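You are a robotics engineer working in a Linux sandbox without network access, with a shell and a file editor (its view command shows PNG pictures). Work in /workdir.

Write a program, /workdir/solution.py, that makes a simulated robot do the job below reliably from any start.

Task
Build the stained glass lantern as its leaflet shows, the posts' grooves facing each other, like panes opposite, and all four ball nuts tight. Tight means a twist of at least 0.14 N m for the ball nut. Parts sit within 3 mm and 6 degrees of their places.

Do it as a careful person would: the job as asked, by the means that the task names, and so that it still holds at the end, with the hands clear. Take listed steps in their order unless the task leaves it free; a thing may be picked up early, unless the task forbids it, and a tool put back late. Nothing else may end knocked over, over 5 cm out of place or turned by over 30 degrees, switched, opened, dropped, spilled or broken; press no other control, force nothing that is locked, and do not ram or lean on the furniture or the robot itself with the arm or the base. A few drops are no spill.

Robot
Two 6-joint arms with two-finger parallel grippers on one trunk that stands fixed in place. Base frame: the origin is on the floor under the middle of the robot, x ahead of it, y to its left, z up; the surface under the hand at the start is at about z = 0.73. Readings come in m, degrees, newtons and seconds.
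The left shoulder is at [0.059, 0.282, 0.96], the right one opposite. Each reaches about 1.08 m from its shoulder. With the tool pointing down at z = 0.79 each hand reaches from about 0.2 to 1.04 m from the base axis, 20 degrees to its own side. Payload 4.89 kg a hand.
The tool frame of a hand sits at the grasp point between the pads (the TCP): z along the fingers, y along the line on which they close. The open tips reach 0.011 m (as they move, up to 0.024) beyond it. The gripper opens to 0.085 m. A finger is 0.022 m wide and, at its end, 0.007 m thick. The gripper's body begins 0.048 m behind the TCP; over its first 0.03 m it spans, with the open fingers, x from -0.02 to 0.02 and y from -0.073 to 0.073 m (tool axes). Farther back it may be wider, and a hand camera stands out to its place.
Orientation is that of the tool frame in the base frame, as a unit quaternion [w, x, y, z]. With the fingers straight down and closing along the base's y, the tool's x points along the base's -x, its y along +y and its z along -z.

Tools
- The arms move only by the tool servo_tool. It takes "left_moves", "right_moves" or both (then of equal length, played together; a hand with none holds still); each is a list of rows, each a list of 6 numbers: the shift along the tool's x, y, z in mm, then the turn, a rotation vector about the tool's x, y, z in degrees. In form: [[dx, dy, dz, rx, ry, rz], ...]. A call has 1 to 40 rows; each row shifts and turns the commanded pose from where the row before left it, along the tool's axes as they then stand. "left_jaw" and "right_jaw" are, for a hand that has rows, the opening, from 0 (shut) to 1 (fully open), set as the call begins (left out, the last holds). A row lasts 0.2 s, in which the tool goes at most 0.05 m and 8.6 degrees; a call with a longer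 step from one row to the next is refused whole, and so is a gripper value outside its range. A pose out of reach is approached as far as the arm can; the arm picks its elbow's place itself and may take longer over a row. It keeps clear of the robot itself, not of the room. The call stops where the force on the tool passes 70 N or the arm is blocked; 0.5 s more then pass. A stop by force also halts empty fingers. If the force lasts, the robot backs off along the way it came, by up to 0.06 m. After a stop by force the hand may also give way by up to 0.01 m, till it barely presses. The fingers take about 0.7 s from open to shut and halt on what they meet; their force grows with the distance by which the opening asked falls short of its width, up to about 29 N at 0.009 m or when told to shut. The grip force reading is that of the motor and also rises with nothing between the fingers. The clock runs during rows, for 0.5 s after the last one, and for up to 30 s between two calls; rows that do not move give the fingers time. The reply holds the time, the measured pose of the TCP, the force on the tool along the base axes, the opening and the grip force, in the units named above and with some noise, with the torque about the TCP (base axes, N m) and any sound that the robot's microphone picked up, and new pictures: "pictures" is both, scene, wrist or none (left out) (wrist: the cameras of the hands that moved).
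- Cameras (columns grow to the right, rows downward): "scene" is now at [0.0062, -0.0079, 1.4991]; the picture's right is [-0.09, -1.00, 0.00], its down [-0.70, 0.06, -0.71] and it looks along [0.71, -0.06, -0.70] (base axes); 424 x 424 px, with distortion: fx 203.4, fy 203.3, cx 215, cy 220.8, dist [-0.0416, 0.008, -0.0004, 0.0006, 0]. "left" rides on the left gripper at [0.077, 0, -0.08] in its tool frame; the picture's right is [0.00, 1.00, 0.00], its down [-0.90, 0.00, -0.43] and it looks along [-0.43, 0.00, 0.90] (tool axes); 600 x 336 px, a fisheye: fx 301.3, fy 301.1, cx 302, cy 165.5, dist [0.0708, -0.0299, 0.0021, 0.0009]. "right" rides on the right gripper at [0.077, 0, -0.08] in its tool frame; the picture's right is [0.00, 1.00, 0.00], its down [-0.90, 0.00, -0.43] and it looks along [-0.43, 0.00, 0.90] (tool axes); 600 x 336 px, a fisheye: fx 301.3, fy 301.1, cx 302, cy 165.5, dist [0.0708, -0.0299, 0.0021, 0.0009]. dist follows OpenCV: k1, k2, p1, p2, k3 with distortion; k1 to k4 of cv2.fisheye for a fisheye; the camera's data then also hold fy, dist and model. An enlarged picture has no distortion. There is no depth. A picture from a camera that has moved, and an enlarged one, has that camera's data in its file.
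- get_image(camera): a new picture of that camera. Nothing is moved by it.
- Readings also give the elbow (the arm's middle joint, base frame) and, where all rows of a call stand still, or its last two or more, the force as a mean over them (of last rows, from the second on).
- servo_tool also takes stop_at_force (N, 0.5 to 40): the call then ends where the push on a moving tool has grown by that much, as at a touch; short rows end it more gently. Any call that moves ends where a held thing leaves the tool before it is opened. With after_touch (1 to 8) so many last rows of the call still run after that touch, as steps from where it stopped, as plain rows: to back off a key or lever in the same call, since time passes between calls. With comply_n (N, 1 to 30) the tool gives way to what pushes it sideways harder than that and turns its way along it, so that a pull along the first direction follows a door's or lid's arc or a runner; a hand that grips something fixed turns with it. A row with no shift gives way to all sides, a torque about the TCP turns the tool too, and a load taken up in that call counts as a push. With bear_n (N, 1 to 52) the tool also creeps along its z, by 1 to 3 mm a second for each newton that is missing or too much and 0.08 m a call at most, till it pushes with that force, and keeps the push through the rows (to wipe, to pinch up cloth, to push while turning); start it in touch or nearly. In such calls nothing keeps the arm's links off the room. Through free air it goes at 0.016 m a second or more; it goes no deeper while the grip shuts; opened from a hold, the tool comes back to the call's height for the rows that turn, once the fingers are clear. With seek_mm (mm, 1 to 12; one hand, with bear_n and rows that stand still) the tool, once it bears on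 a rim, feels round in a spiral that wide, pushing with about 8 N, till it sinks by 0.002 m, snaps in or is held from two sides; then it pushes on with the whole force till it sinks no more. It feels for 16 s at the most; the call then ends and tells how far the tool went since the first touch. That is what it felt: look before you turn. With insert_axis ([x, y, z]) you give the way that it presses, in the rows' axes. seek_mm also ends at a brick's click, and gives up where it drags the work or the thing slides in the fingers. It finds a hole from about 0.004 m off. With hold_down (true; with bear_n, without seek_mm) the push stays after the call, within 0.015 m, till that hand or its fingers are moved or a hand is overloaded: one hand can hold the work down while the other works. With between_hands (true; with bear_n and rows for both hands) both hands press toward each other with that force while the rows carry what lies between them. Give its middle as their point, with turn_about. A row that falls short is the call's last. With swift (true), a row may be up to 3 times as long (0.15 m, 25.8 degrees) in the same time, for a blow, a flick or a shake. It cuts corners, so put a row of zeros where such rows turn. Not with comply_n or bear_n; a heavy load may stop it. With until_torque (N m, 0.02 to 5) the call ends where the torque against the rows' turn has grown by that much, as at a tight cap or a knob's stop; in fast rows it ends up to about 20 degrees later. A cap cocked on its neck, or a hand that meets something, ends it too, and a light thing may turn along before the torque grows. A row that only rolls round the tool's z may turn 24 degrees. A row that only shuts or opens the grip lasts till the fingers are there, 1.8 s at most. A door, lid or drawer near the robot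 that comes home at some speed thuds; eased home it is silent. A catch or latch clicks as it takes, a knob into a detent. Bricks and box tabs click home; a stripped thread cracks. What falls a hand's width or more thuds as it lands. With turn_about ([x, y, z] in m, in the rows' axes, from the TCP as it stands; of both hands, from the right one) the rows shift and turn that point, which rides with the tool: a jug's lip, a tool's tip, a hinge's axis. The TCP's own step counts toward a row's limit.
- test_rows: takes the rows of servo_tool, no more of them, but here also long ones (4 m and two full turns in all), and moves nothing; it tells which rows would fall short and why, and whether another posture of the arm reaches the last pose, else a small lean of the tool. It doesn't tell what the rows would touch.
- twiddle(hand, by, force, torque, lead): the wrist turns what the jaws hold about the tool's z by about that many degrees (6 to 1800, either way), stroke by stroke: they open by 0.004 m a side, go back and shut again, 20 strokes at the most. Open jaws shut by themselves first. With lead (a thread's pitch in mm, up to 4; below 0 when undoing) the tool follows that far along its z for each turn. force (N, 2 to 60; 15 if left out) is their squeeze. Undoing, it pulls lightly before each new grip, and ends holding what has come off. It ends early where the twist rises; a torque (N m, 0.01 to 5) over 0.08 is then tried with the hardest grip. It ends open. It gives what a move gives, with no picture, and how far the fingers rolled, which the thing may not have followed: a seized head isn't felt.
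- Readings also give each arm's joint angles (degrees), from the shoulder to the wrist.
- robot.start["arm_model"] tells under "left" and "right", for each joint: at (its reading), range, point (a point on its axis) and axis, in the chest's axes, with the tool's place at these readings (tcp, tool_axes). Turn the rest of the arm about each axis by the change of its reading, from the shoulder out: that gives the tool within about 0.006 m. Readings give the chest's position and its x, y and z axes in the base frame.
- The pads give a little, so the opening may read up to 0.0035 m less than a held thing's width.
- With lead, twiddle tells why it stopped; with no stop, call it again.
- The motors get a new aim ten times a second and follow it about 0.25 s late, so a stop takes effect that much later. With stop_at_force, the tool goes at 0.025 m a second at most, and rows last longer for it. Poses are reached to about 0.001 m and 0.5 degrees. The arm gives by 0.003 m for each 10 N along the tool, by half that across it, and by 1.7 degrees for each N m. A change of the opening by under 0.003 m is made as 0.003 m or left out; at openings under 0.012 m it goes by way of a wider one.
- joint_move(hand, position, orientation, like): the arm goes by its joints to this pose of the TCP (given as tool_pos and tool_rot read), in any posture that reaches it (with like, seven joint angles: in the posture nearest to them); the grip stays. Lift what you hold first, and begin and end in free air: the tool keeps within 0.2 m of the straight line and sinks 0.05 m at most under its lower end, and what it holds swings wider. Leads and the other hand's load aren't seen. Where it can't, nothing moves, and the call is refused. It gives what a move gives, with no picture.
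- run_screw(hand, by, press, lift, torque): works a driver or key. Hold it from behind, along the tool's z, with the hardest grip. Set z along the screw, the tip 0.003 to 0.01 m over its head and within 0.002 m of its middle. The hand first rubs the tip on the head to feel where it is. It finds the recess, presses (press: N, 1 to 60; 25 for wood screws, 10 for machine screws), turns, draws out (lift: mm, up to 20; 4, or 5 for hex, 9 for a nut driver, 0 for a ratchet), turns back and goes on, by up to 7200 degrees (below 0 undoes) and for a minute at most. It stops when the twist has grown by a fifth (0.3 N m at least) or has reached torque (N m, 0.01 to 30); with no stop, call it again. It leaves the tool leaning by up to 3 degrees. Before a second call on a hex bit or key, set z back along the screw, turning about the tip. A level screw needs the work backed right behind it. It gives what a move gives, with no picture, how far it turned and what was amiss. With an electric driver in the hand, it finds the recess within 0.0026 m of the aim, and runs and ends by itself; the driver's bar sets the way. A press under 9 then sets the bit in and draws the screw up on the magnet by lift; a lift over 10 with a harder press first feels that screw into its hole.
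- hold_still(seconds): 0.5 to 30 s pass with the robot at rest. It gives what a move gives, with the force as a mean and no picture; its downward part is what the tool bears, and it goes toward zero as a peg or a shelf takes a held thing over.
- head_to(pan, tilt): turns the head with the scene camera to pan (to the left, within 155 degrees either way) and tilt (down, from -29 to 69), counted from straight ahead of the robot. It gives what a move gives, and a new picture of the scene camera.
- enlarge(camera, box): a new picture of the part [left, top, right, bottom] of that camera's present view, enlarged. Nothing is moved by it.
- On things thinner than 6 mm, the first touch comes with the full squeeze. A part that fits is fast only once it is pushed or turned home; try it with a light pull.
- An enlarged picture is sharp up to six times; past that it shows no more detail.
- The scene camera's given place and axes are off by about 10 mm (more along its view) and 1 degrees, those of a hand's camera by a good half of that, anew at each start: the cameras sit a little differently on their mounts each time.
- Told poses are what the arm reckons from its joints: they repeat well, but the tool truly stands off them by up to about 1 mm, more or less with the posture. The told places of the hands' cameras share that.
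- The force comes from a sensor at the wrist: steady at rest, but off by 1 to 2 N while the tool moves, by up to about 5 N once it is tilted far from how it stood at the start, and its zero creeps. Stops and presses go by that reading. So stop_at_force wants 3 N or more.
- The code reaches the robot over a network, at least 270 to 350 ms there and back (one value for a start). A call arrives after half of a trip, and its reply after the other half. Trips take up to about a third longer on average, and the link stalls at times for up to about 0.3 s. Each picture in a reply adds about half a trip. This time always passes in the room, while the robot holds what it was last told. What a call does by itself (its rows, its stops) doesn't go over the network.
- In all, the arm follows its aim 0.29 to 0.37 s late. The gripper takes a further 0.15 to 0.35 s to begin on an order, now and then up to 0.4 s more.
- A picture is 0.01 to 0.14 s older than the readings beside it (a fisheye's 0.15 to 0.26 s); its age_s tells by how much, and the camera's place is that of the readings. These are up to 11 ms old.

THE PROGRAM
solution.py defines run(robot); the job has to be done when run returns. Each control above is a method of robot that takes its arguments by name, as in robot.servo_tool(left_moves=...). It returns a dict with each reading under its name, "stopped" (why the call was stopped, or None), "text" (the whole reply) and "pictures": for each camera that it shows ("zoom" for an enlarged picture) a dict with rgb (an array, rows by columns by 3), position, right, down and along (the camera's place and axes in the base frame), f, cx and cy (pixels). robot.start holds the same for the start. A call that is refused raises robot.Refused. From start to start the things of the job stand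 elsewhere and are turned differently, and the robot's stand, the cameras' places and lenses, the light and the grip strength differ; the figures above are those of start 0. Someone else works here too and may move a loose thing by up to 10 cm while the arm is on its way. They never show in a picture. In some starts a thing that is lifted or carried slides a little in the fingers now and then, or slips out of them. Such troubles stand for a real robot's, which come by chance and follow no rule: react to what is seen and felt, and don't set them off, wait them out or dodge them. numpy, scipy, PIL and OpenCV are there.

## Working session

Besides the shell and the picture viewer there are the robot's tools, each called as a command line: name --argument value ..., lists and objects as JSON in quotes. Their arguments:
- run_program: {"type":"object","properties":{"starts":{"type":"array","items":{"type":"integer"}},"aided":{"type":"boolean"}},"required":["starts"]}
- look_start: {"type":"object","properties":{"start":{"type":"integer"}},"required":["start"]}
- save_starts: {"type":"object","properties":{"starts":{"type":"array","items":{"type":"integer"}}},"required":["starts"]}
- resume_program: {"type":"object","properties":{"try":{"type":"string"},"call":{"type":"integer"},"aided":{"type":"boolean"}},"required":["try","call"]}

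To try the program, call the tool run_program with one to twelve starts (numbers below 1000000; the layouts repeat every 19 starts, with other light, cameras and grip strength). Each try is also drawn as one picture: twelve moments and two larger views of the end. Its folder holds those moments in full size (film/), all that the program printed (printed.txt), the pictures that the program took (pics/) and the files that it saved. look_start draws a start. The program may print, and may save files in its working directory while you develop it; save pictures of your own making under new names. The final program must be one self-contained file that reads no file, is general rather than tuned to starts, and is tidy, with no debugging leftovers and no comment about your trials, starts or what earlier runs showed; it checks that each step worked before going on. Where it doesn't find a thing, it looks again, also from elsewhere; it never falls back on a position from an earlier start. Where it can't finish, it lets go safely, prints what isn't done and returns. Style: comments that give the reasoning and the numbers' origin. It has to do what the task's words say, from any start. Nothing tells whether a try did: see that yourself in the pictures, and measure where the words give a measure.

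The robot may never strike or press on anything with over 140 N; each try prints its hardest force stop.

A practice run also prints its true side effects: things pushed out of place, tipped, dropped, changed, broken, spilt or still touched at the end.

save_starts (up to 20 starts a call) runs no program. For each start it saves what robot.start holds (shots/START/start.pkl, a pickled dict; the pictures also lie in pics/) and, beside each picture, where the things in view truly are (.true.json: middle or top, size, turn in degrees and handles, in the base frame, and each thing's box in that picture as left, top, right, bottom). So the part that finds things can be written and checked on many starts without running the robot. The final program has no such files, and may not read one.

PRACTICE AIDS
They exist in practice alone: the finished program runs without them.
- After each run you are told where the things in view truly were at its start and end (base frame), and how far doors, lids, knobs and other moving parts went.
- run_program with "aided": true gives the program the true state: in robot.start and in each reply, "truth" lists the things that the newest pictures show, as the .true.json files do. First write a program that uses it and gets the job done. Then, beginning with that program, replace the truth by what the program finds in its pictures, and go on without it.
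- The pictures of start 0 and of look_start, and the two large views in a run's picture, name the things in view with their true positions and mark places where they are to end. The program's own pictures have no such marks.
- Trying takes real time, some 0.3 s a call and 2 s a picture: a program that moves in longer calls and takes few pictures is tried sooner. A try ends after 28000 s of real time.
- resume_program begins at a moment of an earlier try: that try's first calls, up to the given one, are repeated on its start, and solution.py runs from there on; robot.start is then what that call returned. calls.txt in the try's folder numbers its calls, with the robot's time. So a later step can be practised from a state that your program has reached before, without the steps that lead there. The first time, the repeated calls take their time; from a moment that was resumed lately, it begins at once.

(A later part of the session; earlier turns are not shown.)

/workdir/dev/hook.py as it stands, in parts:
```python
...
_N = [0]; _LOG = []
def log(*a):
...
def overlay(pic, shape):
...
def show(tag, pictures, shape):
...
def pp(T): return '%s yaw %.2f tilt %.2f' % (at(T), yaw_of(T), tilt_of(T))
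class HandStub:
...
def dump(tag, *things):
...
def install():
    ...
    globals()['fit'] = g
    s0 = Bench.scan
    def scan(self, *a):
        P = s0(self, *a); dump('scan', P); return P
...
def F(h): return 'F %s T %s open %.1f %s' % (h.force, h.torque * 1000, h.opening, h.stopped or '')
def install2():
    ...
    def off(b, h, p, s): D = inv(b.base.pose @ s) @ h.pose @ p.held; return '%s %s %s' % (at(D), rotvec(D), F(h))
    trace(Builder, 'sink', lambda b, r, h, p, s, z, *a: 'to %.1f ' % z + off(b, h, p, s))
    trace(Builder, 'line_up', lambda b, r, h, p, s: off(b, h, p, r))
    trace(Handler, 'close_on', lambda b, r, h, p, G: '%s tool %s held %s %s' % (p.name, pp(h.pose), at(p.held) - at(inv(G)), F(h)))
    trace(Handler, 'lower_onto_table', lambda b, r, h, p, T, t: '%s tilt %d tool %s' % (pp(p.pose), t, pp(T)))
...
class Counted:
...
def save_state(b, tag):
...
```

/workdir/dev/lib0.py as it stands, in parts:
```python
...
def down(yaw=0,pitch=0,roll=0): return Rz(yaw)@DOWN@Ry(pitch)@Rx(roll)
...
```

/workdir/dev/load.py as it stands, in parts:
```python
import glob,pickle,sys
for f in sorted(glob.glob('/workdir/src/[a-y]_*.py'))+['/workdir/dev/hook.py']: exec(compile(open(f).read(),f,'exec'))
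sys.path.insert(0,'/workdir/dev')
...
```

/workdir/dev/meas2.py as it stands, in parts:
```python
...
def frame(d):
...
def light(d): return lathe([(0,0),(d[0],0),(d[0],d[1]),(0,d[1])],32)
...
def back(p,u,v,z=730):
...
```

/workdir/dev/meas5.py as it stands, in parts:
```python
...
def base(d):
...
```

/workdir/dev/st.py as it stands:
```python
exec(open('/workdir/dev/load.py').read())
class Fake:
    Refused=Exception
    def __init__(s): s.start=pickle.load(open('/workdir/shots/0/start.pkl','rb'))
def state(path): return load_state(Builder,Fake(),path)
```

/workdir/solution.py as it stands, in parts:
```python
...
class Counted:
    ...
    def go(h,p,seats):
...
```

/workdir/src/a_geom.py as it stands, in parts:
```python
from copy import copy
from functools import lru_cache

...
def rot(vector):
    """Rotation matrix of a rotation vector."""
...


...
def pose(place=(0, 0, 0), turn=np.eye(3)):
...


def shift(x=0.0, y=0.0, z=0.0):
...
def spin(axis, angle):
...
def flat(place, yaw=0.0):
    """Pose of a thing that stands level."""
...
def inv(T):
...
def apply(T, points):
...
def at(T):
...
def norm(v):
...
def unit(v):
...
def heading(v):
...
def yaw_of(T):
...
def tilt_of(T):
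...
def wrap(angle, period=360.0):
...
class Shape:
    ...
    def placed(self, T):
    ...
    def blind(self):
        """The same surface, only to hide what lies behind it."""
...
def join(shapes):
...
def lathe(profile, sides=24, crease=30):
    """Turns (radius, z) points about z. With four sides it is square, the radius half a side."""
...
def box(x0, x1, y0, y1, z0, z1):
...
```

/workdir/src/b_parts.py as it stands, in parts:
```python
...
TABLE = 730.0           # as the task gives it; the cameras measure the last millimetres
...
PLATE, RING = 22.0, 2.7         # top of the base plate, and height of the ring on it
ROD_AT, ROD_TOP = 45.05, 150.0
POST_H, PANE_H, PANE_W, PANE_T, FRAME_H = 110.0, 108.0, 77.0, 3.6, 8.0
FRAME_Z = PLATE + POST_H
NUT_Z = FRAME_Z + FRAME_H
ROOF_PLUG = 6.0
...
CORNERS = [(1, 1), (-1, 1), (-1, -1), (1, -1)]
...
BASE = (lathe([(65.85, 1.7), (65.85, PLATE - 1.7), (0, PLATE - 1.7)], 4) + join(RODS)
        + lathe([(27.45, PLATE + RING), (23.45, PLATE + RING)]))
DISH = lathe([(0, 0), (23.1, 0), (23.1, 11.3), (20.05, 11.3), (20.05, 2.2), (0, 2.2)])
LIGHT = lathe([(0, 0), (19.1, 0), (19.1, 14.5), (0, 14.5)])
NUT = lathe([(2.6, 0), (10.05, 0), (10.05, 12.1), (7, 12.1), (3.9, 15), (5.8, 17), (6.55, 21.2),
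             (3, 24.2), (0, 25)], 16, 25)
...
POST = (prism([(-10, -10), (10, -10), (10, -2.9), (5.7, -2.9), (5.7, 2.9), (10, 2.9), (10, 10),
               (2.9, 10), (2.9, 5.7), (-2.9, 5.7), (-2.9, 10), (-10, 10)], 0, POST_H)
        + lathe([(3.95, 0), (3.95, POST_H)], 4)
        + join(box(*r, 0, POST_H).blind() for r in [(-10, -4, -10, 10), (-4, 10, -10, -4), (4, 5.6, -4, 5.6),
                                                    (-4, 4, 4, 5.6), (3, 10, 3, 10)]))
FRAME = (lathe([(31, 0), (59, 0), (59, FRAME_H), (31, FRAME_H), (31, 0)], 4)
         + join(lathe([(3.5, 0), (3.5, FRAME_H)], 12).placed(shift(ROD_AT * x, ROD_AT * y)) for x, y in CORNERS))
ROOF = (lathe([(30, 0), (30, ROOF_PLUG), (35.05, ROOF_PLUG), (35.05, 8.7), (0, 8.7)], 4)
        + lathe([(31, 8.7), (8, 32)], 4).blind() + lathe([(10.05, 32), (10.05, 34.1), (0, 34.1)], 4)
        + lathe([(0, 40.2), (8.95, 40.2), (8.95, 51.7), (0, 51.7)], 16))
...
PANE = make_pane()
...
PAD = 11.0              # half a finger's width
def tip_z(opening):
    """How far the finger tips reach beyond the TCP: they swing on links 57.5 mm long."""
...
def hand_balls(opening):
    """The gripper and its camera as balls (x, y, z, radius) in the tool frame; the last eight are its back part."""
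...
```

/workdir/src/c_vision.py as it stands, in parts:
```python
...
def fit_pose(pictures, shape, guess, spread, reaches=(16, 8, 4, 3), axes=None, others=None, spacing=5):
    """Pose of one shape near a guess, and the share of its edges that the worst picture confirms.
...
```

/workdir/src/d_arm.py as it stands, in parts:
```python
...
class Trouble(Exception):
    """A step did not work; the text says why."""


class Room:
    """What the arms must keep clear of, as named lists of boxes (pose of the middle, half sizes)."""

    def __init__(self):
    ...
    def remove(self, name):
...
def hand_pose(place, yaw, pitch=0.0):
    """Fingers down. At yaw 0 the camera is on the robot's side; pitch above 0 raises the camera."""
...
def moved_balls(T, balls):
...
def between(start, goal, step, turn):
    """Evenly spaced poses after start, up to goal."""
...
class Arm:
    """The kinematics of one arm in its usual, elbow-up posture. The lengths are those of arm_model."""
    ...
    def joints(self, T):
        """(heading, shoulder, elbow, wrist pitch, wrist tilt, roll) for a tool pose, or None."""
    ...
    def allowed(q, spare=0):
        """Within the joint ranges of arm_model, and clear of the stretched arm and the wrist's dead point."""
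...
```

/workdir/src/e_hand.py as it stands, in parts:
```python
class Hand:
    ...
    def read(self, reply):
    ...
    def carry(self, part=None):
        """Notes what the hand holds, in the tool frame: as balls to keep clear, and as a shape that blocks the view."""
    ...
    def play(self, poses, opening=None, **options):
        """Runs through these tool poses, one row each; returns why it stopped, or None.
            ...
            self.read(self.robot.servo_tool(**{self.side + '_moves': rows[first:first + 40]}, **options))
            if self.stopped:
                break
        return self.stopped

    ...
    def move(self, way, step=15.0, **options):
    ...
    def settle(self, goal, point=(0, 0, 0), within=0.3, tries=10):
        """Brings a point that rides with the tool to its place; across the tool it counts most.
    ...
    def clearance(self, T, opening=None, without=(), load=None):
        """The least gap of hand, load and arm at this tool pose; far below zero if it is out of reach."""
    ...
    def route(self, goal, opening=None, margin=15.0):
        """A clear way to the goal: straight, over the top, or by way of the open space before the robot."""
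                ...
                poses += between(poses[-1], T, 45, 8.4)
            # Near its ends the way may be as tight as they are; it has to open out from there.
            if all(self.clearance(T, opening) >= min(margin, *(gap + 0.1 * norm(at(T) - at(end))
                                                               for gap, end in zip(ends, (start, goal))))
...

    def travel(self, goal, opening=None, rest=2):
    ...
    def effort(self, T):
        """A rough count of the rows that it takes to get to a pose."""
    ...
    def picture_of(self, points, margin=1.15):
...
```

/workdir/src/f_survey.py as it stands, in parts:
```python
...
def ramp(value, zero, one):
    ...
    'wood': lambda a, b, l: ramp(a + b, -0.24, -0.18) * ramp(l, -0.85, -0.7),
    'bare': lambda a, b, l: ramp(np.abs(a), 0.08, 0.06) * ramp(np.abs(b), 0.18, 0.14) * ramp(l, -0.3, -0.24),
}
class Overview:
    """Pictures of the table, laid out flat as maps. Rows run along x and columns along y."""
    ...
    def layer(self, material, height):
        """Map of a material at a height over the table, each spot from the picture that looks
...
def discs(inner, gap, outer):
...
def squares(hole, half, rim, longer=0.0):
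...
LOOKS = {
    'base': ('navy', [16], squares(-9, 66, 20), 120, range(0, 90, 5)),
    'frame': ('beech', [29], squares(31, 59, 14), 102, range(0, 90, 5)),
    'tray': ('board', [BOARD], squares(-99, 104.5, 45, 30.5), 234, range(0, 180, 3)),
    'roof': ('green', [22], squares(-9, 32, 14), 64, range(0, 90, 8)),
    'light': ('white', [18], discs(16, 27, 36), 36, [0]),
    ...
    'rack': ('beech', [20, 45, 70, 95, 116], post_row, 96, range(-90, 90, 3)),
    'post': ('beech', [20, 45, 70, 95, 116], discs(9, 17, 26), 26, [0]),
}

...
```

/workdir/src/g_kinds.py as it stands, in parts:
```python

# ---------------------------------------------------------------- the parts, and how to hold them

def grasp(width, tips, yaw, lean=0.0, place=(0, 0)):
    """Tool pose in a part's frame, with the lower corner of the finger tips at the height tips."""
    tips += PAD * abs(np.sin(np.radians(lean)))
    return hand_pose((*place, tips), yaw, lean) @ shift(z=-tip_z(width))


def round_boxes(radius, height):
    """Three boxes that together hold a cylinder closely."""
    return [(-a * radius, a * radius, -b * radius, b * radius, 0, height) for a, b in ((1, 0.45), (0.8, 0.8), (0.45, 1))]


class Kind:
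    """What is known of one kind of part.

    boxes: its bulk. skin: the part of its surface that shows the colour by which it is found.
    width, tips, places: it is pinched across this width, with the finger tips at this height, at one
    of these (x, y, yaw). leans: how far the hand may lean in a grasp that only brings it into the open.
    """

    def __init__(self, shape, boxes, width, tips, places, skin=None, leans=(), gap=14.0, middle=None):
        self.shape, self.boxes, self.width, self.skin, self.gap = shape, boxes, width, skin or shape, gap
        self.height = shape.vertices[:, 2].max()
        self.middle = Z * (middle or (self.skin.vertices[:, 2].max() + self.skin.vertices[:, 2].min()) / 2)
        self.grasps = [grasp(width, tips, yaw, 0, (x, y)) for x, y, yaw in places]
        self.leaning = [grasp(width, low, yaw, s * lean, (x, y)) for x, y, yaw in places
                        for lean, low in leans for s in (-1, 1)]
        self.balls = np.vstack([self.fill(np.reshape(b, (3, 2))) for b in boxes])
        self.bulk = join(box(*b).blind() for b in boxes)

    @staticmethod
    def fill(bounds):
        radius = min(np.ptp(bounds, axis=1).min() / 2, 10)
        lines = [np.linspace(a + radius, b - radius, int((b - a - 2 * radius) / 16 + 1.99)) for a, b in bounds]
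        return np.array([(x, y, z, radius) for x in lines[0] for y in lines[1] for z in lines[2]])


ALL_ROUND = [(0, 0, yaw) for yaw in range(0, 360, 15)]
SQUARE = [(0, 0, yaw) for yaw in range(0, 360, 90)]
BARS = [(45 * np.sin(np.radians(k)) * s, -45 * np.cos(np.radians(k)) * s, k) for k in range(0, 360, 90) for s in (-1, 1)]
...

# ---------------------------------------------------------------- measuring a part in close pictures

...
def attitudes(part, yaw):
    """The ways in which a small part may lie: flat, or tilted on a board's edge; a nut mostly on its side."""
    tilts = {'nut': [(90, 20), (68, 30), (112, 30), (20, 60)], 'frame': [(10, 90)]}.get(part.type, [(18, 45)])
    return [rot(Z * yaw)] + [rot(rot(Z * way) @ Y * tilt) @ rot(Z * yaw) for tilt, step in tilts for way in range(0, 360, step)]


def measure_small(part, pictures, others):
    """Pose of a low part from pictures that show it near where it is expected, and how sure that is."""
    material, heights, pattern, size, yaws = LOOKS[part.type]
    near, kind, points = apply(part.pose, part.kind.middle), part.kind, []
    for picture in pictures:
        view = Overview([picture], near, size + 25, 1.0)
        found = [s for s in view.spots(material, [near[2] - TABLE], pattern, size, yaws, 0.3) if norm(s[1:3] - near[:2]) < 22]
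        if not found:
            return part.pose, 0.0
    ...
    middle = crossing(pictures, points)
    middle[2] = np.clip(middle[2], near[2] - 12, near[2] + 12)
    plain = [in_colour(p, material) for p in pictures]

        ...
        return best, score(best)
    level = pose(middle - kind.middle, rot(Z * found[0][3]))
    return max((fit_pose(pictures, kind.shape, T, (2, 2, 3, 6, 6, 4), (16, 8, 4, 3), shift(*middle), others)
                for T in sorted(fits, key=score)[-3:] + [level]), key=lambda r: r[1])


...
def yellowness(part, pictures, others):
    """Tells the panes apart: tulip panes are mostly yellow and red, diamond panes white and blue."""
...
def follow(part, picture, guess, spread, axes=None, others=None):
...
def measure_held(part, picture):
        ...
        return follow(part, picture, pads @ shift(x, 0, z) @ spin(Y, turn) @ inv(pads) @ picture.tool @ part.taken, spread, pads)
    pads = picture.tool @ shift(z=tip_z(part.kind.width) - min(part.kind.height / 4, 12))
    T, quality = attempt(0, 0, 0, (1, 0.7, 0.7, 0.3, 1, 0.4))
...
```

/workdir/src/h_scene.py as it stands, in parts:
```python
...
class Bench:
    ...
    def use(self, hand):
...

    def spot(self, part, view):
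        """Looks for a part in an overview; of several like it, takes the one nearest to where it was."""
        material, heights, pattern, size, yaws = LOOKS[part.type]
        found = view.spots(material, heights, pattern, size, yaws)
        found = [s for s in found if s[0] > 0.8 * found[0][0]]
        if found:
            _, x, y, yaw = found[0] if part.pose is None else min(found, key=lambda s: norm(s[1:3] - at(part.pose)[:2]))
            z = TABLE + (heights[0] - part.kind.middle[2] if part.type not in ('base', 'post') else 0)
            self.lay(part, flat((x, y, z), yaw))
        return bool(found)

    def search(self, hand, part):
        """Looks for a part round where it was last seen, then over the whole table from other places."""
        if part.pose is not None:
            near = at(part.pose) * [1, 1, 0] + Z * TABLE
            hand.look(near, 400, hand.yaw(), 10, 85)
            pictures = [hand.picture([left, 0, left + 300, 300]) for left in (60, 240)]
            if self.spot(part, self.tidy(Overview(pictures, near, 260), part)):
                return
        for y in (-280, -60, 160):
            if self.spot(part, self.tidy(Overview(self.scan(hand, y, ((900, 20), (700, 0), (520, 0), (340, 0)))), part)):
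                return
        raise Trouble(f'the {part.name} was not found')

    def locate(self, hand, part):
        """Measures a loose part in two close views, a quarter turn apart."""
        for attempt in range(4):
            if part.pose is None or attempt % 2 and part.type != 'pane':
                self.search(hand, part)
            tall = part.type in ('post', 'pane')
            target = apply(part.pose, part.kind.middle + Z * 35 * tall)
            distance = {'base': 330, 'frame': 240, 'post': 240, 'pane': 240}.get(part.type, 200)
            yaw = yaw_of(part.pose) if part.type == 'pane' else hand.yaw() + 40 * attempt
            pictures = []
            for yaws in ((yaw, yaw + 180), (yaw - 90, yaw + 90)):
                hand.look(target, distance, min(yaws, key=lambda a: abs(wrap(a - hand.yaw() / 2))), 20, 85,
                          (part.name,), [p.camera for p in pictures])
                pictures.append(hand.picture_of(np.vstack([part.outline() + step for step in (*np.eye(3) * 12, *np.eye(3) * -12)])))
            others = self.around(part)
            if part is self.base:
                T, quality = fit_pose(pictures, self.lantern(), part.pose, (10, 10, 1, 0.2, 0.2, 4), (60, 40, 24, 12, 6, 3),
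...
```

```bash
cd /workdir; python3 - <<'E'
import re
def sub(f,a,b,n=1):
    s=open(f).read(); assert a in s,(f,a); open(f,'w').write(s.replace(a,b,n))
sub('src/a_geom.py',"from copy import copy\n","from collections import namedtuple\nfrom copy import copy\n")
sub('src/d_arm.py','''    """A step did not work; the text says why."""
''','''    """A step did not work; the text says why."""


class Lost(Trouble):
    """What a hand held has left its fingers."""
''')
f='src/e_hand.py'
sub(f,"""            if self.stopped:
                break
        return self.stopped""","""            if len(self.load) and 'left the tool' in (self.stopped or ''):
                raise Lost('it slipped out of the fingers')
            if self.stopped:
                break
        return self.stopped""")
sub(f,"""            # Near its ends the way may be as tight as they are; it has to open out from there.
            if all(self.clearance(T, opening) >= min(margin, *(gap + 0.1 * norm(at(T) - at(end))""",
"""            # Over its ends the way may be as tight as they are; it has to open out from there.
            if all(self.clearance(T, opening) >= min(margin, *(gap + 0.1 * norm((at(T) - at(end))[:2])""")
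f='src/g_kinds.py'
s=open(f).read()
tail=s[s.index("# ---------------------------------------------------------------- measuring a part"):]
head='''

# ---------------------------------------------------------------- the parts, and how to hold them

Grasp = namedtuple('Grasp', 'pose width cost')      # the pose is the tool's, in the part's frame


def round_boxes(radius, height):
    """Three boxes that together hold a cylinder closely."""
    return [(-a * radius, a * radius, -b * radius, b * radius, 0, height) for a, b in ((1, 0.45), (0.8, 0.8), (0.45, 1))]


def diameters(height, width, depth, step=15):
    return [(Z * height, rot(Z * yaw) @ Y, width, depth) for yaw in range(0, 180, step)]


class Kind:
    """What is known of one kind of part.

    boxes: its bulk. skin: the part of its surface that shows the colour by which it is found.
    pinches: (middle, axis, width, depth): where the fingers can shut on it, and how far past that middle
    their tips may go. Those at the first one's height serve to build it in, with the tips at the height tips.
    rocks: from this tilt it falls back upright; that is well short of where its weight stands over its edge.
    """

    def __init__(self, shape, boxes, pinches, tips, rocks=0, skin=None, gap=14.0, middle=None):
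        self.shape, self.boxes, self.pinches, self.rocks, self.skin, self.gap = shape, boxes, pinches, rocks, skin or shape, gap
        self.middle = Z * (middle or (self.skin.vertices[:, 2].max() + self.skin.vertices[:, 2].min()) / 2)
        self.grasps = [Grasp(hand_pose((*place[:2], tips + tip_z(width)), heading(axis) + turn), width, 0)
                       for place, axis, width, _ in pinches if place[2] == pinches[0][0][2] for turn in (-90, 90)]
        self.balls = np.vstack([self.fill(np.reshape(b, (3, 2))) for b in boxes])
        self.bulk = join(box(*b).blind() for b in boxes)

    @staticmethod
    def fill(bounds):
        radius = min(np.ptp(bounds, axis=1).min() / 2, 10)
        lines = [np.linspace(a + radius, b - radius, int((b - a - 2 * radius) / 16 + 1.99)) for a, b in bounds]
        return np.array([(x, y, z, radius) for x in lines[0] for y in lines[1] for z in lines[2]])

    def wide(self, width):
        return min(width + self.gap, 85)


KINDS = {
    # The base is only slid, by its ring.
    'base': Kind(BASE, [(-66, 66, -66, 66, 0, PLATE)]
                 + [(x * ROD_AT - 3.5, x * ROD_AT + 3.5, y * ROD_AT - 3.5, y * ROD_AT + 3.5, 0, ROD_TOP) for x, y in CORNERS],
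                 diameters(PLATE, 55, 0), PLATE + 0.3),
    # The tips have to end above the ring that takes the dish, and above the dish that takes the light.
    'dish': Kind(DISH, round_boxes(23, 11.3), diameters(5.6, 46.2, 12), 4.5, 64),
    'light': Kind(LIGHT, round_boxes(19, 16), diameters(7.2, 38.2, 12), 7.5, 64, lathe([(19.1, 14.5), (0, 14.5)])),
    'post': Kind(POST, [(-10, 10, -10, 10, 0, POST_H)], diameters(POST_H - 16, 20, 9, 90), POST_H - 27, gap=10),
    # A pane that lies flat can only be taken by its edges.
    'pane': Kind(PANE, [(-PANE_W / 2, PANE_W / 2, -2, 2, 0, PANE_H)],
                 [(Z * (PANE_H - 16), Y, PANE_T, 12), (Z * (PANE_H - 13), X, PANE_W, 4), (Z * PANE_H / 2, X, PANE_W, 4)],
                 PANE_H - 28),
    'frame': Kind(FRAME, [(-59, 59, -59, -31, 0, FRAME_H), (-59, 59, 31, 59, 0, FRAME_H), (-59, -31, -31, 31, 0, FRAME_H),
                          (31, 59, -31, 31, 0, FRAME_H)],
                  [(45 * s * axis + 4 * Z, axis, 28, 4) for axis in (X, Y) for s in (-1, 1)], 0.8, 48),
    'nut': Kind(NUT, round_boxes(10, 12) + [(-6, 6, -6, 6, 12, 25)], diameters(7, 20, 9, 10), 2.0, 32, middle=8),
    'roof': Kind(ROOF, [(-35, 35, -35, 35, 0, 12), (-22, 22, -22, 22, 12, 24), (-10, 10, -10, 10, 24, 52)],
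                 diameters(46, 17.9, 9) + diameters(7.3, 70.1, 7, 90), 37, 48, lathe([(31, 8.7), (8, 32)], 4)),
}


class Part:
    def __init__(self, kind, name):
        self.type, self.kind, self.name = kind, KINDS[kind], name
        self.pose = None        # where it is, or was last seen
        self.astray = False     # it has fallen or was moved, so it may lie in any way
        self.held = None        # its pose in the tool frame, while it is in a hand
        self.taken = None       # the same, as it was when the fingers shut or when it last slid
        self.width = None       # of the pinch in which it is held
        self.seat = None        # its pose in the frame of the base, once it is built in
        self.yellow = None      # of a pane

    def outline(self, T=None, margin=0.0):
        """Corners of its boxes in the base frame."""
        corners = [(x, y, z) for b in np.array(self.kind.boxes) + margin * np.array([-1, 1] * 3)
                   for x in b[:2] for y in b[2:4] for z in b[4:]]
        return apply(self.pose if T is None else T, corners)


def lowest(T, balls):
    return (apply(T, balls[:, :3])[:, 2] - balls[:, 3]).min()


def landings(kind, grasp):
    """(tilt, pose over a table at z = 0) in which a part that is held like this can be set down, the best first.
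    Those past kind.rocks leave it lying."""
    balls = moved_balls(grasp.pose, hand_balls(round(grasp.width)))
    fingers = balls[:, 3] < 4
    body = np.vstack([np.c_[kind.shape.vertices, np.zeros(len(kind.shape.vertices))], balls[fingers]])
    rest = np.vstack([balls[~fingers], moved_balls(grasp.pose, np.array([(0, 0, -Arm.HAND, 76)]))])
    for tilt in [*range(0, kind.rocks + 1, 8), 90, 180]:
        for sign in (1, -1)[:1 + (0 < tilt < 180)]:
            T = spin(grasp.pose[:3, 1], sign * tilt)
            T = shift(z=0.7 - lowest(T, body)) @ T
            if lowest(T, rest) > 3 and (T @ grasp.pose)[2, 2] < -0.05:
                yield tilt, T


def leaning_grasps(part):
    """Grasps of a part however it lies, with the hand at any lean and the finger tips as low as the ground lets them."""
    ground = apply(part.pose, part.kind.shape.vertices)[:, 2].min() + 0.7
    for place, axis, width, depth in part.kind.pinches:
        middle, axis = apply(part.pose, place), part.pose[:3, :3] @ axis
        for y in (axis, -axis) if abs(axis[2]) < 0.5 else ():
            x = unit(np.cross(Z, y))
            for lean in (-33, -22, -11, 0, 11, 22, 33, 45):
                # The more the hand leans, the nearer the lower corner of its pads comes to the middle.
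                side = np.sign(lean) * PAD
                T = (pose(middle, np.c_[x, y, np.cross(x, y)]) @ shift(-side * (1 - abs(lean) / 45), 0, depth)
                     @ spin(Y, lean) @ shift(side, 0, -tip_z(width)))
                rise = max(ground - min(lowest(T, hand_balls(round(w))) for w in (width, part.kind.wide(width))), 0)
                if rise < depth - 0.5:
                    yield Grasp(inv(part.pose) @ shift(z=rise) @ T, width, abs(lean) / 12 + 8 * abs(y[2]))


'''
tail=tail.replace("tip_z(part.kind.width) - min(part.kind.height / 4, 12))","tip_z(part.width) - 6)")
open(f,'w').write(head+tail)
sub(f,'''    tilts = {'nut': [(90, 20), (68, 30), (112, 30), (20, 60)], 'frame': [(10, 90)]}.get(part.type, [(18, 45)])
    return [rot(Z * yaw)] + [rot(rot(Z * way) @ Y * tilt) @ rot(Z * yaw) for tilt, step in tilts for way in range(0, 360, step)]
''','''    tilts = {'nut': [(90, 20), (68, 30), (112, 30), (20, 60)], 'frame': [(10, 90)]}.get(part.type, [(18, 45)])
    if part.astray and part.type != 'nut':
        tilts += [(8, 90), (35, 30), (55, 30)] + [(tilt, 20) for tilt in (90, 115, 140) if part.type in ('dish', 'light', 'roof')]
    level = rot(Z * yaw) @ rot({'post': Y * 90, 'pane': X * 90}.get(part.type, Z * 0))
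    return [level] + [rot(rot(Z * (yaw + way)) @ Y * tilt) @ level for tilt, step in tilts for way in range(0, 360, step)]
''')
sub(f,'''    material, heights, pattern, size, yaws = LOOKS[part.type]
    near, kind, points = apply(part.pose, part.kind.middle), part.kind, []
    for picture in pictures:
        view = Overview([picture], near, size + 25, 1.0)
        found = [s for s in view.spots(material, [near[2] - TABLE], pattern, size, yaws, 0.3) if norm(s[1:3] - near[:2]) < 22]
''','''    material, heights, pattern, size, yaws = LOOKS[part.type]
    near, kind, points, reach = apply(part.pose, part.kind.middle), part.kind, [], 40 if part.astray else 22
    for picture in pictures:
        view = Overview([picture], near, size + reach, 1.0)
        found = [s for s in view.spots(material, [near[2] - TABLE], pattern, size, yaws, 0.3) if norm(s[1:3] - near[:2]) < reach]
''')
sub(f,"middle[2] = np.clip(middle[2], near[2] - 12, near[2] + 12)","middle[2] = np.clip(middle[2], TABLE, near[2] + 2 * reach - 32)")
sub(f,'''    level = pose(middle - kind.middle, rot(Z * found[0][3]))
''','''    level = attitudes(part, found[0][3])[0]
    level = pose(middle - level @ kind.middle, level)
''')
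f='src/f_survey.py'
sub(f,"""    'post': ('beech', [20, 45, 70, 95, 116], discs(9, 17, 26), 26, [0]),
""","""    'standing post': ('beech', [20, 45, 70, 95, 116], discs(9, 17, 26), 26, [0]),
    'post': ('beech', [18], squares(-99, 10, 14, 45), 74, range(0, 180, 4)),
    'pane': ('glass', [8], squares(-99, 38.5, 14, 15.5), 86, range(0, 180, 4)),
""")
sub(f,"""    'bare': lambda""","""    'glass': lambda a, b, l: np.maximum(ramp(np.abs(a), 0.08, 0.14), ramp(np.abs(b), 0.12, 0.22)),
    'bare': lambda""")
f='src/h_scene.py'
s=open(f).read()
s=s[:s.index("    def spot(")]+'''    def spot(self, part, view):
        """Looks for a part in an overview; of several like it, takes the one nearest to where it was."""
        found = [(*s, look) for look in LOOKS if look.endswith(part.type) for s in view.spots(*LOOKS[look])]
        found = [s for s in found if s[0] > 0.8 * max(found)[0]]
        if found:
            _, x, y, yaw, look = max(found) if part.pose is None else min(found, key=lambda s: norm(s[1:3] - at(part.pose)[:2]))
            if look in ('base', 'standing post'):
                self.lay(part, flat((x, y, TABLE), yaw if part.pose is None else yaw_of(part.pose) + wrap(yaw - yaw_of(part.pose), 90)))
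            else:
                R = attitudes(part, yaw)[0]
                self.lay(part, pose((x, y, TABLE + LOOKS[look][1][0]) - R @ part.kind.middle, R))
        return bool(found)

    def search(self, hand, part, attempt=0):
        """Looks for a part round where it was last seen, then over the whole table from other places."""
        part.astray = True
        if part.pose is not None:
            near = apply(part.pose, part.kind.middle) * [1, 1, 0] + Z * TABLE
            for yaw in (0, 100):
                hand.look(near, 400, yaw - 70 * attempt, 12, 85)
                pictures = [hand.picture([left, 0, left + 300, 300]) for left in (60, 240)]
                if self.spot(part, self.tidy(Overview(pictures, near, 260), part)):
                    return
        for y in (-280, -60, 160):
            if self.spot(part, self.tidy(Overview(self.scan(hand, y, ((900, 20), (700, 0), (520, 0), (340, 0)))), part)):
                return
        raise Trouble(f'the {part.name} was not found')

    def locate(self, hand, part):
        """Measures a loose part in two close views, a quarter turn apart."""
        for attempt in range(5):
            if part.pose is None or attempt > (part.type == 'pane'):
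                self.search(hand, part, attempt // 2)
            tall = part.type in ('post', 'pane') and tilt_of(part.pose) < 10
            target = apply(part.pose, part.kind.middle + Z * 35 * tall)
            distance = {'base': 330, 'frame': 240, 'post': 240, 'pane': 240}.get(part.type, 200) + 40 * part.astray
            yaw = (yaw_of(part.pose) if part.type == 'pane' else hand.yaw()) + 40 * attempt
            pictures = []
            for yaws in ((yaw, yaw + 180), (yaw - 90, yaw + 90)):
                hand.look(target, distance, min(yaws, key=lambda a: abs(wrap(a - hand.yaw() / 2))), 20, 85,
                          (part.name,), [p.camera for p in pictures])
                pictures.append(hand.picture_of(part.outline(margin=22 if part.astray else 10)))
            others = self.around(part)
            if part is self.base:
                T, quality = fit_pose(pictures, self.lantern(), part.pose, (10, 10, 1, 0.2, 0.2, 4), (60, 40, 24, 12, 6, 3),
                                      others=others, spacing=7)
            else:
                T, quality = (measure_small if not tall else measure_post if part.type == 'post' else measure_pane)(part, pictures, others)
            if quality > 0.5:
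                self.lay(part, T)
                if part.type == 'pane' and part.yellow is None:
                    part.yellow = yellowness(part, pictures, others)
                return
        raise Trouble(f'the {part.name} was not recognised')
'''
open(f,'w').write(s)
E
cat > src/i_handling.py <<'E'

# ---------------------------------------------------------------- taking parts and setting them down

TOUCH = 4.0             # N: a push that the wrist sensor tells from its own 1 to 2 N of error
EMPTY = np.zeros((0, 4))


class Handler(Bench):

    def fingers_room(self, hand, part, T, width, back=(4, 20, 45)):
        """The gap round a hand that shuts on a part at the tool pose T, or opens and leaves it.
        It is taken 4 mm back, as the finger tips are meant to come close to what lies under them."""
        gaps = [hand.clearance(T @ shift(z=-back[0]), width, (part.name,), EMPTY)]
        for d in back:
            if gaps[-1] > 0:
                gaps.append(hand.clearance(T @ shift(z=-d), part.kind.wide(width), (part.name,), EMPTY))
        return min(gaps)

    def choose_grasp(self, hand, part, grasps):
        """The best of these grasps, or None. Room of up to 4 mm counts most, then a short way."""
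        scored = []
        for grasp in grasps:
            T, wide = part.pose @ grasp.pose, part.kind.wide(grasp.width)
            gap = self.fingers_room(hand, part, T, grasp.width)
            if gap > 1.5 and hand.clearance(shift(z=40) @ T, grasp.width, (part.name,)) > 1.5:
                beside = hand.clearance(T, wide, (part.name, 'table', 'tray', 'rack'))
                scored.append((grasp.cost - 2 * min(gap, 4) - 0.3 * min(beside, 12) + hand.effort(T) / 25, len(scored), grasp))
        for _, _, grasp in sorted(scored)[:8]:
            if hand.route(part.pose @ grasp.pose @ shift(z=-45), part.kind.wide(grasp.width)):
                return grasp
        return None

    def close_on(self, hand, part, grasp):
        """Goes to a part, sees that it is still there, and shuts the fingers on it."""
        wide = part.kind.wide(grasp.width)
        hand.travel(part.pose @ grasp.pose @ shift(z=-45), wide, 3)
        picture = hand.picture_of(part.outline(margin=6))
        T, quality = follow(part, picture, part.pose, (1, 1, 0.3, 0.3, 0.3, 0.7), others=self.around(part))
        if quality < 0.4:
            raise Trouble(f'the {part.name} is no longer where it was')
        goal = T @ grasp.pose
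        hand.line(goal @ shift(z=-24), 10, rest=2, stop_at_force=8)
        if not hand.stopped:
            hand.settle(goal @ shift(z=-24), (0, 0, 20), 0.4, 5)
            hand.line(hand.pose @ shift(z=(inv(hand.pose) @ goal)[2, 3]), 1.5, rest=2, stop_at_force=TOUCH)
        short = (inv(hand.pose) @ goal)[2, 3]
        if hand.stopped and short > 2:
            hand.line(hand.pose @ shift(z=short - 45), 10)
            raise Trouble(f'the fingers met something at the {part.name}')
        if hand.stopped or short > 0.8:
            hand.line(hand.pose @ shift(z=-0.7 if hand.stopped else short - 0.3), rest=1)
        hand.rest(opening=0)
        # The pads give, so the opening reads up to 3.5 mm short.
        if not -4.5 < hand.opening - grasp.width < 2.5:
            hand.rest(opening=wide)
            hand.line(hand.pose @ shift(z=-45), 15)
            raise Trouble(f'the fingers missed the {part.name}')
        miss = at(inv(hand.pose) @ goal)
        part.held = part.taken = shift(miss[0], 0, miss[2]) @ inv(grasp.pose)
        part.width = grasp.width

    def take(self, hand, part, grasp):
        self.close_on(hand, part, grasp)
        self.room.remove(part.name)
        hand.carry(part)
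        hand.move((0, 0, 40), 5, rest=2)
        self.check_held(hand, part)

    def check_held(self, hand, part):
        """Measures how the part sits in the fingers now."""
        if hand.opening < part.width - 5.5:
            raise Lost('the fingers are empty')
        hand.carry()
        held, quality = measure_held(part, hand.picture_of(part.outline(hand.pose @ part.held, 6)))
        # Fingers that stand this far apart do hold something, even if the picture is poor.
        if quality < 0.35 and hand.opening < 2:
            raise Lost('it is not to be seen between the fingers')
        part.held = held if quality > 0.35 else part.held
        hand.carry(part)

    def let_go(self, hand, part):
        part.pose, part.held = hand.pose @ part.held, None
        hand.carry()
        hand.rest(opening=part.kind.wide(part.width))

    def free_spots(self, hand, radius):
        """Places on the bare table that both hands reach with ease; roomy ones near this hand first."""
        view = self.overview
        bare = cv2.medianBlur((view.layer('bare', 0)[0] > 0.5).astype(np.uint8), 7)
        room = cv2.distanceTransform(bare, cv2.DIST_L2, 5)[::12, ::12].ravel() * view.step
        spots = np.c_[view.grid[::12, ::12].reshape(-1, 2), np.full(len(room), hand.table)]
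        room = np.minimum(room + 15, self.room.gaps(np.c_[spots + 8 * Z, np.zeros(len(room))], ('table',))) - radius
        open_air = self.room.gaps(np.c_[spots + 200 * Z, np.zeros(len(room))], ('table',))
        reach = np.array([np.linalg.norm((spots - h.arm.foot)[:, :2], axis=1) for h in (hand, hand.other)])
        cost = (np.linalg.norm(spots - at(hand.pose), axis=1) / 10 - np.minimum(room, 60) - np.minimum(open_air, 250) / 2
                + np.maximum(reach[1] - 740, 0) / 4)
        return [spots[k] for k in np.argsort(cost) if room[k] > 25 and 340 < reach[0, k] < 740]

    def set_down(self, hand, part):
        """Sets the held part on a free place of the table, upright if the grasp lets it."""
        grasp = Grasp(inv(part.held), part.width, 0)
        for tilt, landing in landings(part.kind, grasp):
            if part.type == 'pane' and tilt != 90:
                continue
            landing = shift(*-apply(landing, part.kind.middle) * [1, 1, 0]) @ landing
            for spot in self.free_spots(hand, np.linalg.norm(part.outline(landing)[:, :2], axis=1).max())[:60:3]:
                poses = [flat(spot, yaw) @ landing @ grasp.pose for yaw in range(0, 360, 20)]
                poses = [T for T in poses if self.fingers_room(hand, part, T, part.width) > 3
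                         and hand.clearance(shift(z=25) @ T) > 15 and hand.arm.allowed(hand.arm.joints(T), 8)]
                for T in sorted(poses, key=hand.effort)[:3]:
                    if hand.route(shift(z=25) @ T):
                        return self.lower_onto_table(hand, part, T, tilt)
        raise Trouble(f'there is no place to set the {part.name} down')

    def lower_onto_table(self, hand, part, T, tilt):
        hand.travel(shift(z=25) @ T)
        self.check_held(hand, part)
        if not hand.move((0, 0, T[2, 3] + 5 - hand.pose[2, 3]), 3, stop_at_force=TOUCH):
            hand.move((0, 0, -8), 0.5, stop_at_force=3)
        self.let_go(hand, part)
        hand.line(hand.pose @ shift(z=-45), 10)
        if tilt <= part.kind.rocks:
            upright = rot(unit(np.cross(part.pose[:3, 2], Z)) * tilt_of(part.pose)) @ part.pose[:3, :3]
            part.pose = pose((*apply(part.pose, part.kind.middle)[:2], hand.table), upright)
        self.lay(part, part.pose)

    def bring_out(self, hand, part):
        """Takes a part in any way that it can be taken and sets it down in the open; says whether it could."""
        for _ in range(1 + (part.type == 'post' and tilt_of(part.pose) > 45)):
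            grasps = []
            for grasp in leaning_grasps(part):
                tilt = next(landings(part.kind, grasp), (None,))[0]
                if tilt is not None and (part.type != 'pane' or grasp.width > PANE_T):
                    grasps.append(grasp._replace(cost=grasp.cost + (tilt / 7 if tilt <= part.kind.rocks else 20)))
            grasp = self.choose_grasp(hand, part, grasps)
            if grasp:
                self.take(hand, part, grasp)
                self.set_down(hand, part)
                return True
            if part.type == 'post':         # its two ends are alike
                part.pose = part.pose @ shift(z=POST_H) @ spin(unit((1, 1, 0)), 180)
        return False
E
cat > src/j_job.py <<'E'

# ---------------------------------------------------------------- building the lantern

def turns(seat, step):
    return [seat @ spin(Z, yaw) for yaw in range(0, 360, step)]


def corner(k, z):
    """The k-th rod, turned so that +x and +y point to its two neighbours."""
    return spin(Z, 90 * k) @ shift(-ROD_AT, -ROD_AT, z)


# For each kind: its seats in the frame of the base; how far over its seat it meets what guides it; and the
# step by which to feel for the mouth of those guides, which is about the play that it has in them.
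Fitting = namedtuple('Fitting', 'seats entry feel')
FITTINGS = {
    'dish': Fitting(turns(shift(z=PLATE), 15), RING, 0.6),
    'light': Fitting(turns(shift(z=PLATE + 2.2), 15), 9.1, 1.0),
    'post': Fitting([corner(k, PLATE) for k in range(4)], ROD_TOP - PLATE, 1.5),
    'pane': Fitting([T for k in range(4) for T in turns(spin(Z, 90 * k) @ shift(0, -ROD_AT, PLATE), 180)], POST_H, 0.9),
    'frame': Fitting(turns(shift(z=FRAME_Z), 90), ROD_TOP - FRAME_Z, 1.0),
    'nut': Fitting([T for k in range(4) for T in turns(corner(k, NUT_Z), 20)], ROD_TOP - NUT_Z, 0.9),
    'roof': Fitting(turns(shift(z=NUT_Z - ROOF_PLUG), 90), ROOF_PLUG, 1.0),
}


def release_height(part, width):
    """How far over its seat a part is let go, where the fingers cannot follow it all the way down."""
    return 2.5 if part.type == 'light' else 28 if part.type == 'pane' and width > PANE_T else 0


def hover(part, seat):
    """The height over its seat at which a part is clear of the rods and nuts."""
    return (NUT_Z + 25 if part.type == 'roof' else ROD_TOP) - seat[2, 3] + 14


class Builder(Handler):

    def seats(self, part):
        """The seats that are still free for a part. A pane goes opposite its like, and beside the others."""
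        built = [p for p in self.parts if p.type == part.type and p.seat is not None]
        seats = [T for T in FITTINGS[part.type].seats if all(norm(at(T) - at(p.seat)) > 20 for p in built)]
        if part.type == 'pane' and built:
            middle = np.median([p.yellow for p in self.panes])
            like = (part.yellow > middle) == (built[0].yellow > middle)
            seats = [T for T in seats if (abs(T[:3, 0] @ built[0].seat[:3, 0]) > 0.5) == like]
        return seats

    def seat_room(self, hand, part, seat, grasp):
        """The gap round the hand on the way from over the rods down to a seat."""
        T = self.base.pose @ seat @ grasp.pose
        gap = hand.clearance(shift(z=hover(part, seat)) @ T, grasp.width, (part.name,), EMPTY)
        return gap if gap < 0 else min(gap, self.fingers_room(hand, part, shift(z=release_height(part, grasp.width)) @ T,
                                                              grasp.width, (4, 25)))

    def fits(self, hand, part, grasp):
        return any(self.seat_room(hand, part, seat, grasp) > 1.5 for seat in self.seats(part))

    def choose_seat(self, hand, part):
        grasp = Grasp(inv(part.held), part.width, 0)
        scored = []
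        for seat in self.seats(part):
            gap, T = self.seat_room(hand, part, seat, grasp), self.base.pose @ seat @ grasp.pose
            if gap > 0.5:
                beside = hand.clearance(shift(z=15) @ T, part.kind.wide(part.width), (), EMPTY)
                scored.append((hand.effort(T) / 25 - min(gap, 4) - 0.3 * min(beside, 14), len(scored), seat))
        if not scored:
            raise Trouble(f'the {part.name} cannot be brought to its place as it is held')
        return min(scored)[2]

    def fetch(self, hand, part):
        """Gets a part into the hand in a way that lets it be built in; from an awkward place by way of a free one."""
        for _ in range(5):
            self.locate(self.use(hand), part)
            grasps = part.kind.grasps if tilt_of(part.pose) < 45 else []
            if part.type == 'pane' and tilt_of(part.pose) > 5:
                # With the camera on the side of the pane's top, both its foot and the lantern stay in view.
                grasps = [g for g in leaning_grasps(part) if g.pose[2, 3] > PANE_H - 25 and g.pose[2, 0] > -0.2]
            grasp = self.choose_grasp(hand, part, [g for g in grasps if self.fits(hand, part, g)])
            if grasp:
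                return self.take(hand, part, grasp)
            if not self.bring_out(hand, part):
                self.locate(self.use(hand.other), part)
                if not self.bring_out(hand.other, part):
                    raise Trouble(f'neither hand can get at the {part.name}')
        raise Trouble(f'the {part.name} does not come to lie well')

    def see_lantern(self, hand):
        """Measures the lantern from where the hand is; says whether it is about where it was."""
        picture = hand.picture_of(self.base.outline(), 1.15)
        T, quality = fit_pose([picture], self.lantern(), self.base.pose, (2, 2, 1, 0.15, 0.15, 1), (24, 12, 6, 3),
                              others=self.around(self.base))
        if quality > 0.5:
            self.lay(self.base, T)
        return quality > 0.5

    def over(self, part, seat, height):
        """The tool pose that puts the held part at a height over its seat."""
        return self.base.pose @ shift(z=height) @ seat @ inv(part.held)

    def height(self, hand, part, seat):
        return (inv(self.base.pose @ seat) @ hand.pose @ part.held)[2, 3]

    def line_up(self, hand, part):
        """Brings the held part to just over the mouth of its guides. Part and lantern are measured
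        from the same pose of the hand, so what the arm and the camera's mount are off by cancels out."""
        for _ in range(3):
            seat = self.choose_seat(hand, part)
            hand.travel(self.over(part, seat, hover(part, seat)), rest=3)
            self.check_held(hand, part)
            if self.see_lantern(hand):
                break
            self.locate(hand, self.base)
        else:
            raise Trouble('the lantern is not where it was seen')
        if self.seat_room(hand, part, seat, Grasp(inv(part.held), part.width, 0)) < 0:
            raise Trouble(f'the {part.name} has slid too far in the fingers')
        poses = between(hand.pose, self.over(part, seat, hover(part, seat)), 10, 4)
        if hand.play(poses + between(poses[-1], self.over(part, seat, FITTINGS[part.type].entry + 7), 8, 4)):
            raise Trouble(f'the {part.name} met something over the lantern')
        hand.rest()
        self.check_held(hand, part)
        self.see_lantern(hand)
        return seat

    def sink(self, hand, part, seat, height, step, force=TOUCH):
        """Lowers the part to a height over its seat; says whether it got there without a push.
        Rows follow the commanded tool axes, up to half a degree off, so the way is set right every 20 mm.
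        The line yields to a push from the side by what the arm gives, 0.15 mm a newton."""
        up, line, calm = self.base.pose[:3, 2], at(hand.pose), hand.force
        for _ in range(10):
            way = self.height(hand, part, seat) - height
            if way < 0.7:
                break
            push = (hand.force - calm) * [1, 1, 0]
            line = line + 0.15 * push * (norm(push) > 1.2)
            aside = np.cross(up, np.cross(line + 0.15 * push - at(hand.pose), up))
            if hand.move(0.7 * aside - min(way, 20) * up, step, rest=1, stop_at_force=force):
                return False
        return True

    def enter(self, hand, part, seat):
        """Feels for the mouth of the guides, on widening rings round the place that the pictures gave.
        The arm stops a third of a second late, so it is slow wherever the part may meet an edge."""
        _, entry, feel = FITTINGS[part.type]
        end, rim = release_height(part, part.width), entry - 1
        for n in range(19):
            aside = shift(*rot(Z * 137.5 * n) @ X * feel * ((n > 0) + (n > 6)))
            hand.settle(aside @ self.over(part, seat, max(rim, entry) + 2.5), at(part.held), 0.25)
            if self.sink(hand, part, seat, max(entry - 6, end or -3), 0.5):
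                return
            height = self.height(hand, part, seat)
            if height < rim - np.clip(entry / 3 - 0.2, 0.7, 3) - (n > 0):
                return
            rim = max(rim, height)
            hand.move((0, 0, 2), 2)
            self.check_held(hand, part)
        raise Trouble(f'the {part.name} does not go in')

    def push_home(self, hand, part, seat):
        end = release_height(part, part.width)
        for force in (6, 9, 12):
            if self.sink(hand, part, seat, end + 5, 2.5, force):
                self.sink(hand, part, seat, end or -4, 0.5)
            if self.height(hand, part, seat) < end + 3:
                return
        raise Trouble(f'the {part.name} sticks on its way down')

    def screw_down(self, hand, part, seat):
        for k in range(4):
            hand.read(self.robot.twiddle(hand=hand.side, by=1080, force=15, torque=0.2, lead=1.0))
            log(hand.text.split('\n')[0][:700], self.height(hand, part, seat), F(hand))
            show('tw', [hand.picture_of(part.outline(hand.pose @ part.held), 1.5)], NUT.placed(hand.pose @ part.held))

    def build_in(self, part):
        hands = (self.left, self.right) if part.type in ('post', 'pane') else (self.right, self.left)
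        for attempt in range(8):
            hand = next((h for h in hands if any(self.fits(h, part, g) for g in part.kind.grasps)), None)
            if hand is None:
                raise Trouble(f'neither hand reaches the place of the {part.name}')
            try:
                if part.held is None:
                    self.fetch(hand, part)
                seat = self.line_up(hand, part)
                self.enter(hand, part, seat)
                if part.type == 'nut':
                    self.screw_down(hand, part, seat)
                elif FITTINGS[part.type].entry > 10:
                    self.push_home(hand, part, seat)
                self.let_go(hand, part)
                hand.move((0, 0, 45), 8, rest=2)
                part.seat = seat
                return self.lay(part, self.base.pose @ seat)
            except Lost as trouble:
                print(f'{part.name}: {trouble}')
                log('LOST', part.name, trouble, pp(self.active.pose))
                self.let_go(self.active, part)
                self.active.move((0, 0, 45))
                self.search(self.active, part)
            except Trouble as trouble:
                print(f'{part.name}: {trouble}')
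                log('TROUBLE', part.name, trouble)
                if part.held is not None:
                    raise
        raise Trouble(f'the {part.name} could not be built in')
E
python3 - <<'E'
def sub(f,a,b,n=1):
    s=open(f).read(); assert a in s,(f,a); open(f,'w').write(s.replace(a,b,n))
f='/workdir/dev/hook.py'
sub(f,"lambda b, r, h, p, s: off(b, h, p, r))","lambda b, r, h, p: off(b, h, p, r))")
sub(f,"at(p.held) - at(inv(G))","at(p.held) - at(inv(G.pose))")
sub(f,"'to %.1f ' % z + off(b, h, p, s))","('to %.1f ' % z + off(b, h, p, s)).split('stopped')[0] + ('' if r else 'STOP'))")
sub(f,"    o0 = None" if False else "    s0 = Bench.scan\n","""    sp0 = Bench.spot
    def spot(self, part, view):
        r = sp0(self, part, view)
        if part.astray:
            log(' spot', part.name, r and pp(part.pose)); dump('spot_' + part.name, part, view.pictures, view.xs, view.ys, view.free)
            os.makedirs('ov', exist_ok=True)
            for p, fr in zip(view.pictures, view.free):
                im = overlay(p, part.kind.shape.placed(part.pose)) if r else p.rgb[..., ::-1].copy(); im[fr == 0] //= 2
                cv2.imwrite('ov/%03d_spot.jpg' % _N[0], im); _N[0] += 1
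        return r
    Bench.spot = spot
    s0 = Bench.scan
""")
E
cat > dev/t5.py <<'E'
def run(robot):
    install(); install2(); b=Builder(Counted(robot)); b.survey(); save_state(b,'survey')
    try:
        for p in b.parts[1:]:
            if p is b.panes[0]:
                for q in b.panes: b.locate(b.use(b.left),q); log('yellow',q.yellow)
            log('#####',p.name); b.build_in(p); save_state(b,p.name)
            if p is b.nuts[0]: break
    except Trouble as t: log('END',t); print(t)
E
cat > dev/lg.sh <<'E'
#!/bin/bash
# short view of the logs of the last run
n=$(ls /workdir/runs | tail -1 | cut -c1-3)
for d in /workdir/runs/${n}_*; do echo $d; grep -v -e '^ held' -e '^ lantern' -e '^ follow' -e '^==' -e '^measure' -e '^ line_up' -e '^ close_on' -e '^calib' $d/log.txt | cut -c1-${1:-130}; done
E
chmod +x dev/lg.sh; dev/build.sh dev/hook.py dev/t5.py; cat > dev/d1.py <<'E'
exec(open('/workdir/dev/st.py').read())
b=state('runs/014_start1/state/survey.pkl'); h=b.right; h.pose=hand_pose((500,-200,1000),0)
for p in b.parts: p.astray=False
for p in (b.dish,b.light,b.roof,b.frame,b.nuts[0],b.posts[0],b.panes[0]):
    t=_time.time(); print(p.name,[sum(b.fits(k,p,g) for g in p.kind.grasps) for k in (b.left,b.right)],len(p.kind.grasps),'%.1f'%(_time.time()-t))
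    for tilt in (0,90,180):
        t=_time.time(); T=spin(X,tilt); T=shift(400,-200,730-apply(T,p.kind.shape.vertices)[:,2].min())@T; p.pose=T
        G=list(leaning_grasps(p)); L=[next(landings(p.kind,g),(None,))[0] for g in G]
        g=b.choose_grasp(h,p,[g._replace(cost=g.cost+(l/7 if l<=p.kind.rocks else 20)) for g,l in zip(G,L) if l is not None])
        print('  ',tilt,len(G),sorted(set(L)-{None}),g and (pp(T@g.pose),g.width,next(landings(p.kind,g))[0]),'%.1f'%(_time.time()-t))
E
python3 dev/d1.py
```

```text
dish [24, 24] 24 0.3
   0 192 [0] ('[ 400.   -200.    751.94] yaw 180.00 tilt 180.00', 46.2, 0) 1.0
   90 64 [0, 8, 16, 24, 32, 40, 48, 56, 64, 90] ('[ 400.   -210.86  764.68] yaw -90.00 tilt 147.00', 46.2, 0) 0.4
   180 192 [90, 180] ('[ 400.   -200.    751.94] yaw 180.00 tilt 180.00', 46.2, 180) 1.1
light [24, 24] 24 0.2
   0 192 [0] ('[ 400.   -200.    753.04] yaw 180.00 tilt 180.00', 38.2, 0) 1.0
   90 64 [0, 8, 16, 24, 32, 40, 48, 56, 64, 90] ('[ 400.   -213.06  761.64] yaw -90.00 tilt 147.00', 38.2, 0) 0.4
   180 192 [90, 180] ('[ 400.   -200.    753.04] yaw 180.00 tilt 180.00', 38.2, 180) 1.1
roof [24, 24] 24 0.2
   0 224 [0] ('[ 400.   -200.    790.81] yaw 180.00 tilt 180.00', 17.9, 0) 1.1
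   90 80 [0, 8, 16, 24, 32, 40, 48, 90] ('[ 400.   -248.06  781.52] yaw -90.00 tilt 169.00', 17.9, 0) 0.4
   180 224 [90, 180] ('[ 400.   -200.    783.25] yaw 180.00 tilt 180.00', 70.1, 180) 1.2
frame [8, 8] 8 0.1
   0 64 [0] ('[ 400. -245.  754.] yaw 180.00 tilt 180.00', 28, 0) 0.3
   90 32 [0, 8, 16, 24, 32, 40, 48, 90] ('[ 445.   -210.4   810.53] yaw -90.00 tilt 147.00', 28, 0) 0.2
   180 64 [90, 180] ('[ 400. -245.  754.] yaw 180.00 tilt 180.00', 28, 180) 0.3
nut 1 [36, 36] 36 0.2
   0 288 [0] ('[ 400.   -200.    754.44] yaw 180.00 tilt 180.00', 20, 0) 1.4
   90 80 [0, 8, 16, 24, 32, 90] ('[ 400.   -213.64  756.76] yaw -90.00 tilt 147.00', 20, 0) 0.5
   180 288 [90, 180] ('[ 400.   -200.    762.74] yaw 180.00 tilt 180.00', 20, 180) 1.5
post 1 [4, 4] 4 0.0
   0 32 [0] ('[ 400.   -200.    838.74] yaw 180.00 tilt 180.00', 20, 0) 0.2
   90 16 [0, 90] ('[ 400.   -296.04  756.4 ] yaw 90.00 tilt 169.00', 20, 0) 0.1
   180 32 [90, 180] ('[ 400.   -200.    760.74] yaw 180.00 tilt 180.00', 20, 180) 0.2
pane 1 [2, 2] 2 0.0
   0 48 [0] ('[ 400.   -200.    833.77] yaw 180.00 tilt 180.00', 3.6, 0) 0.3
   90 32 [0, 90] ('[ 400.   -295.11  745.99] yaw 90.00 tilt 169.00', 77.0, 0) 0.2
   180 48 [90, 180] ('[ 400.   -200.    757.77] yaw 180.00 tilt 180.00', 3.6, 180) 0.3
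```

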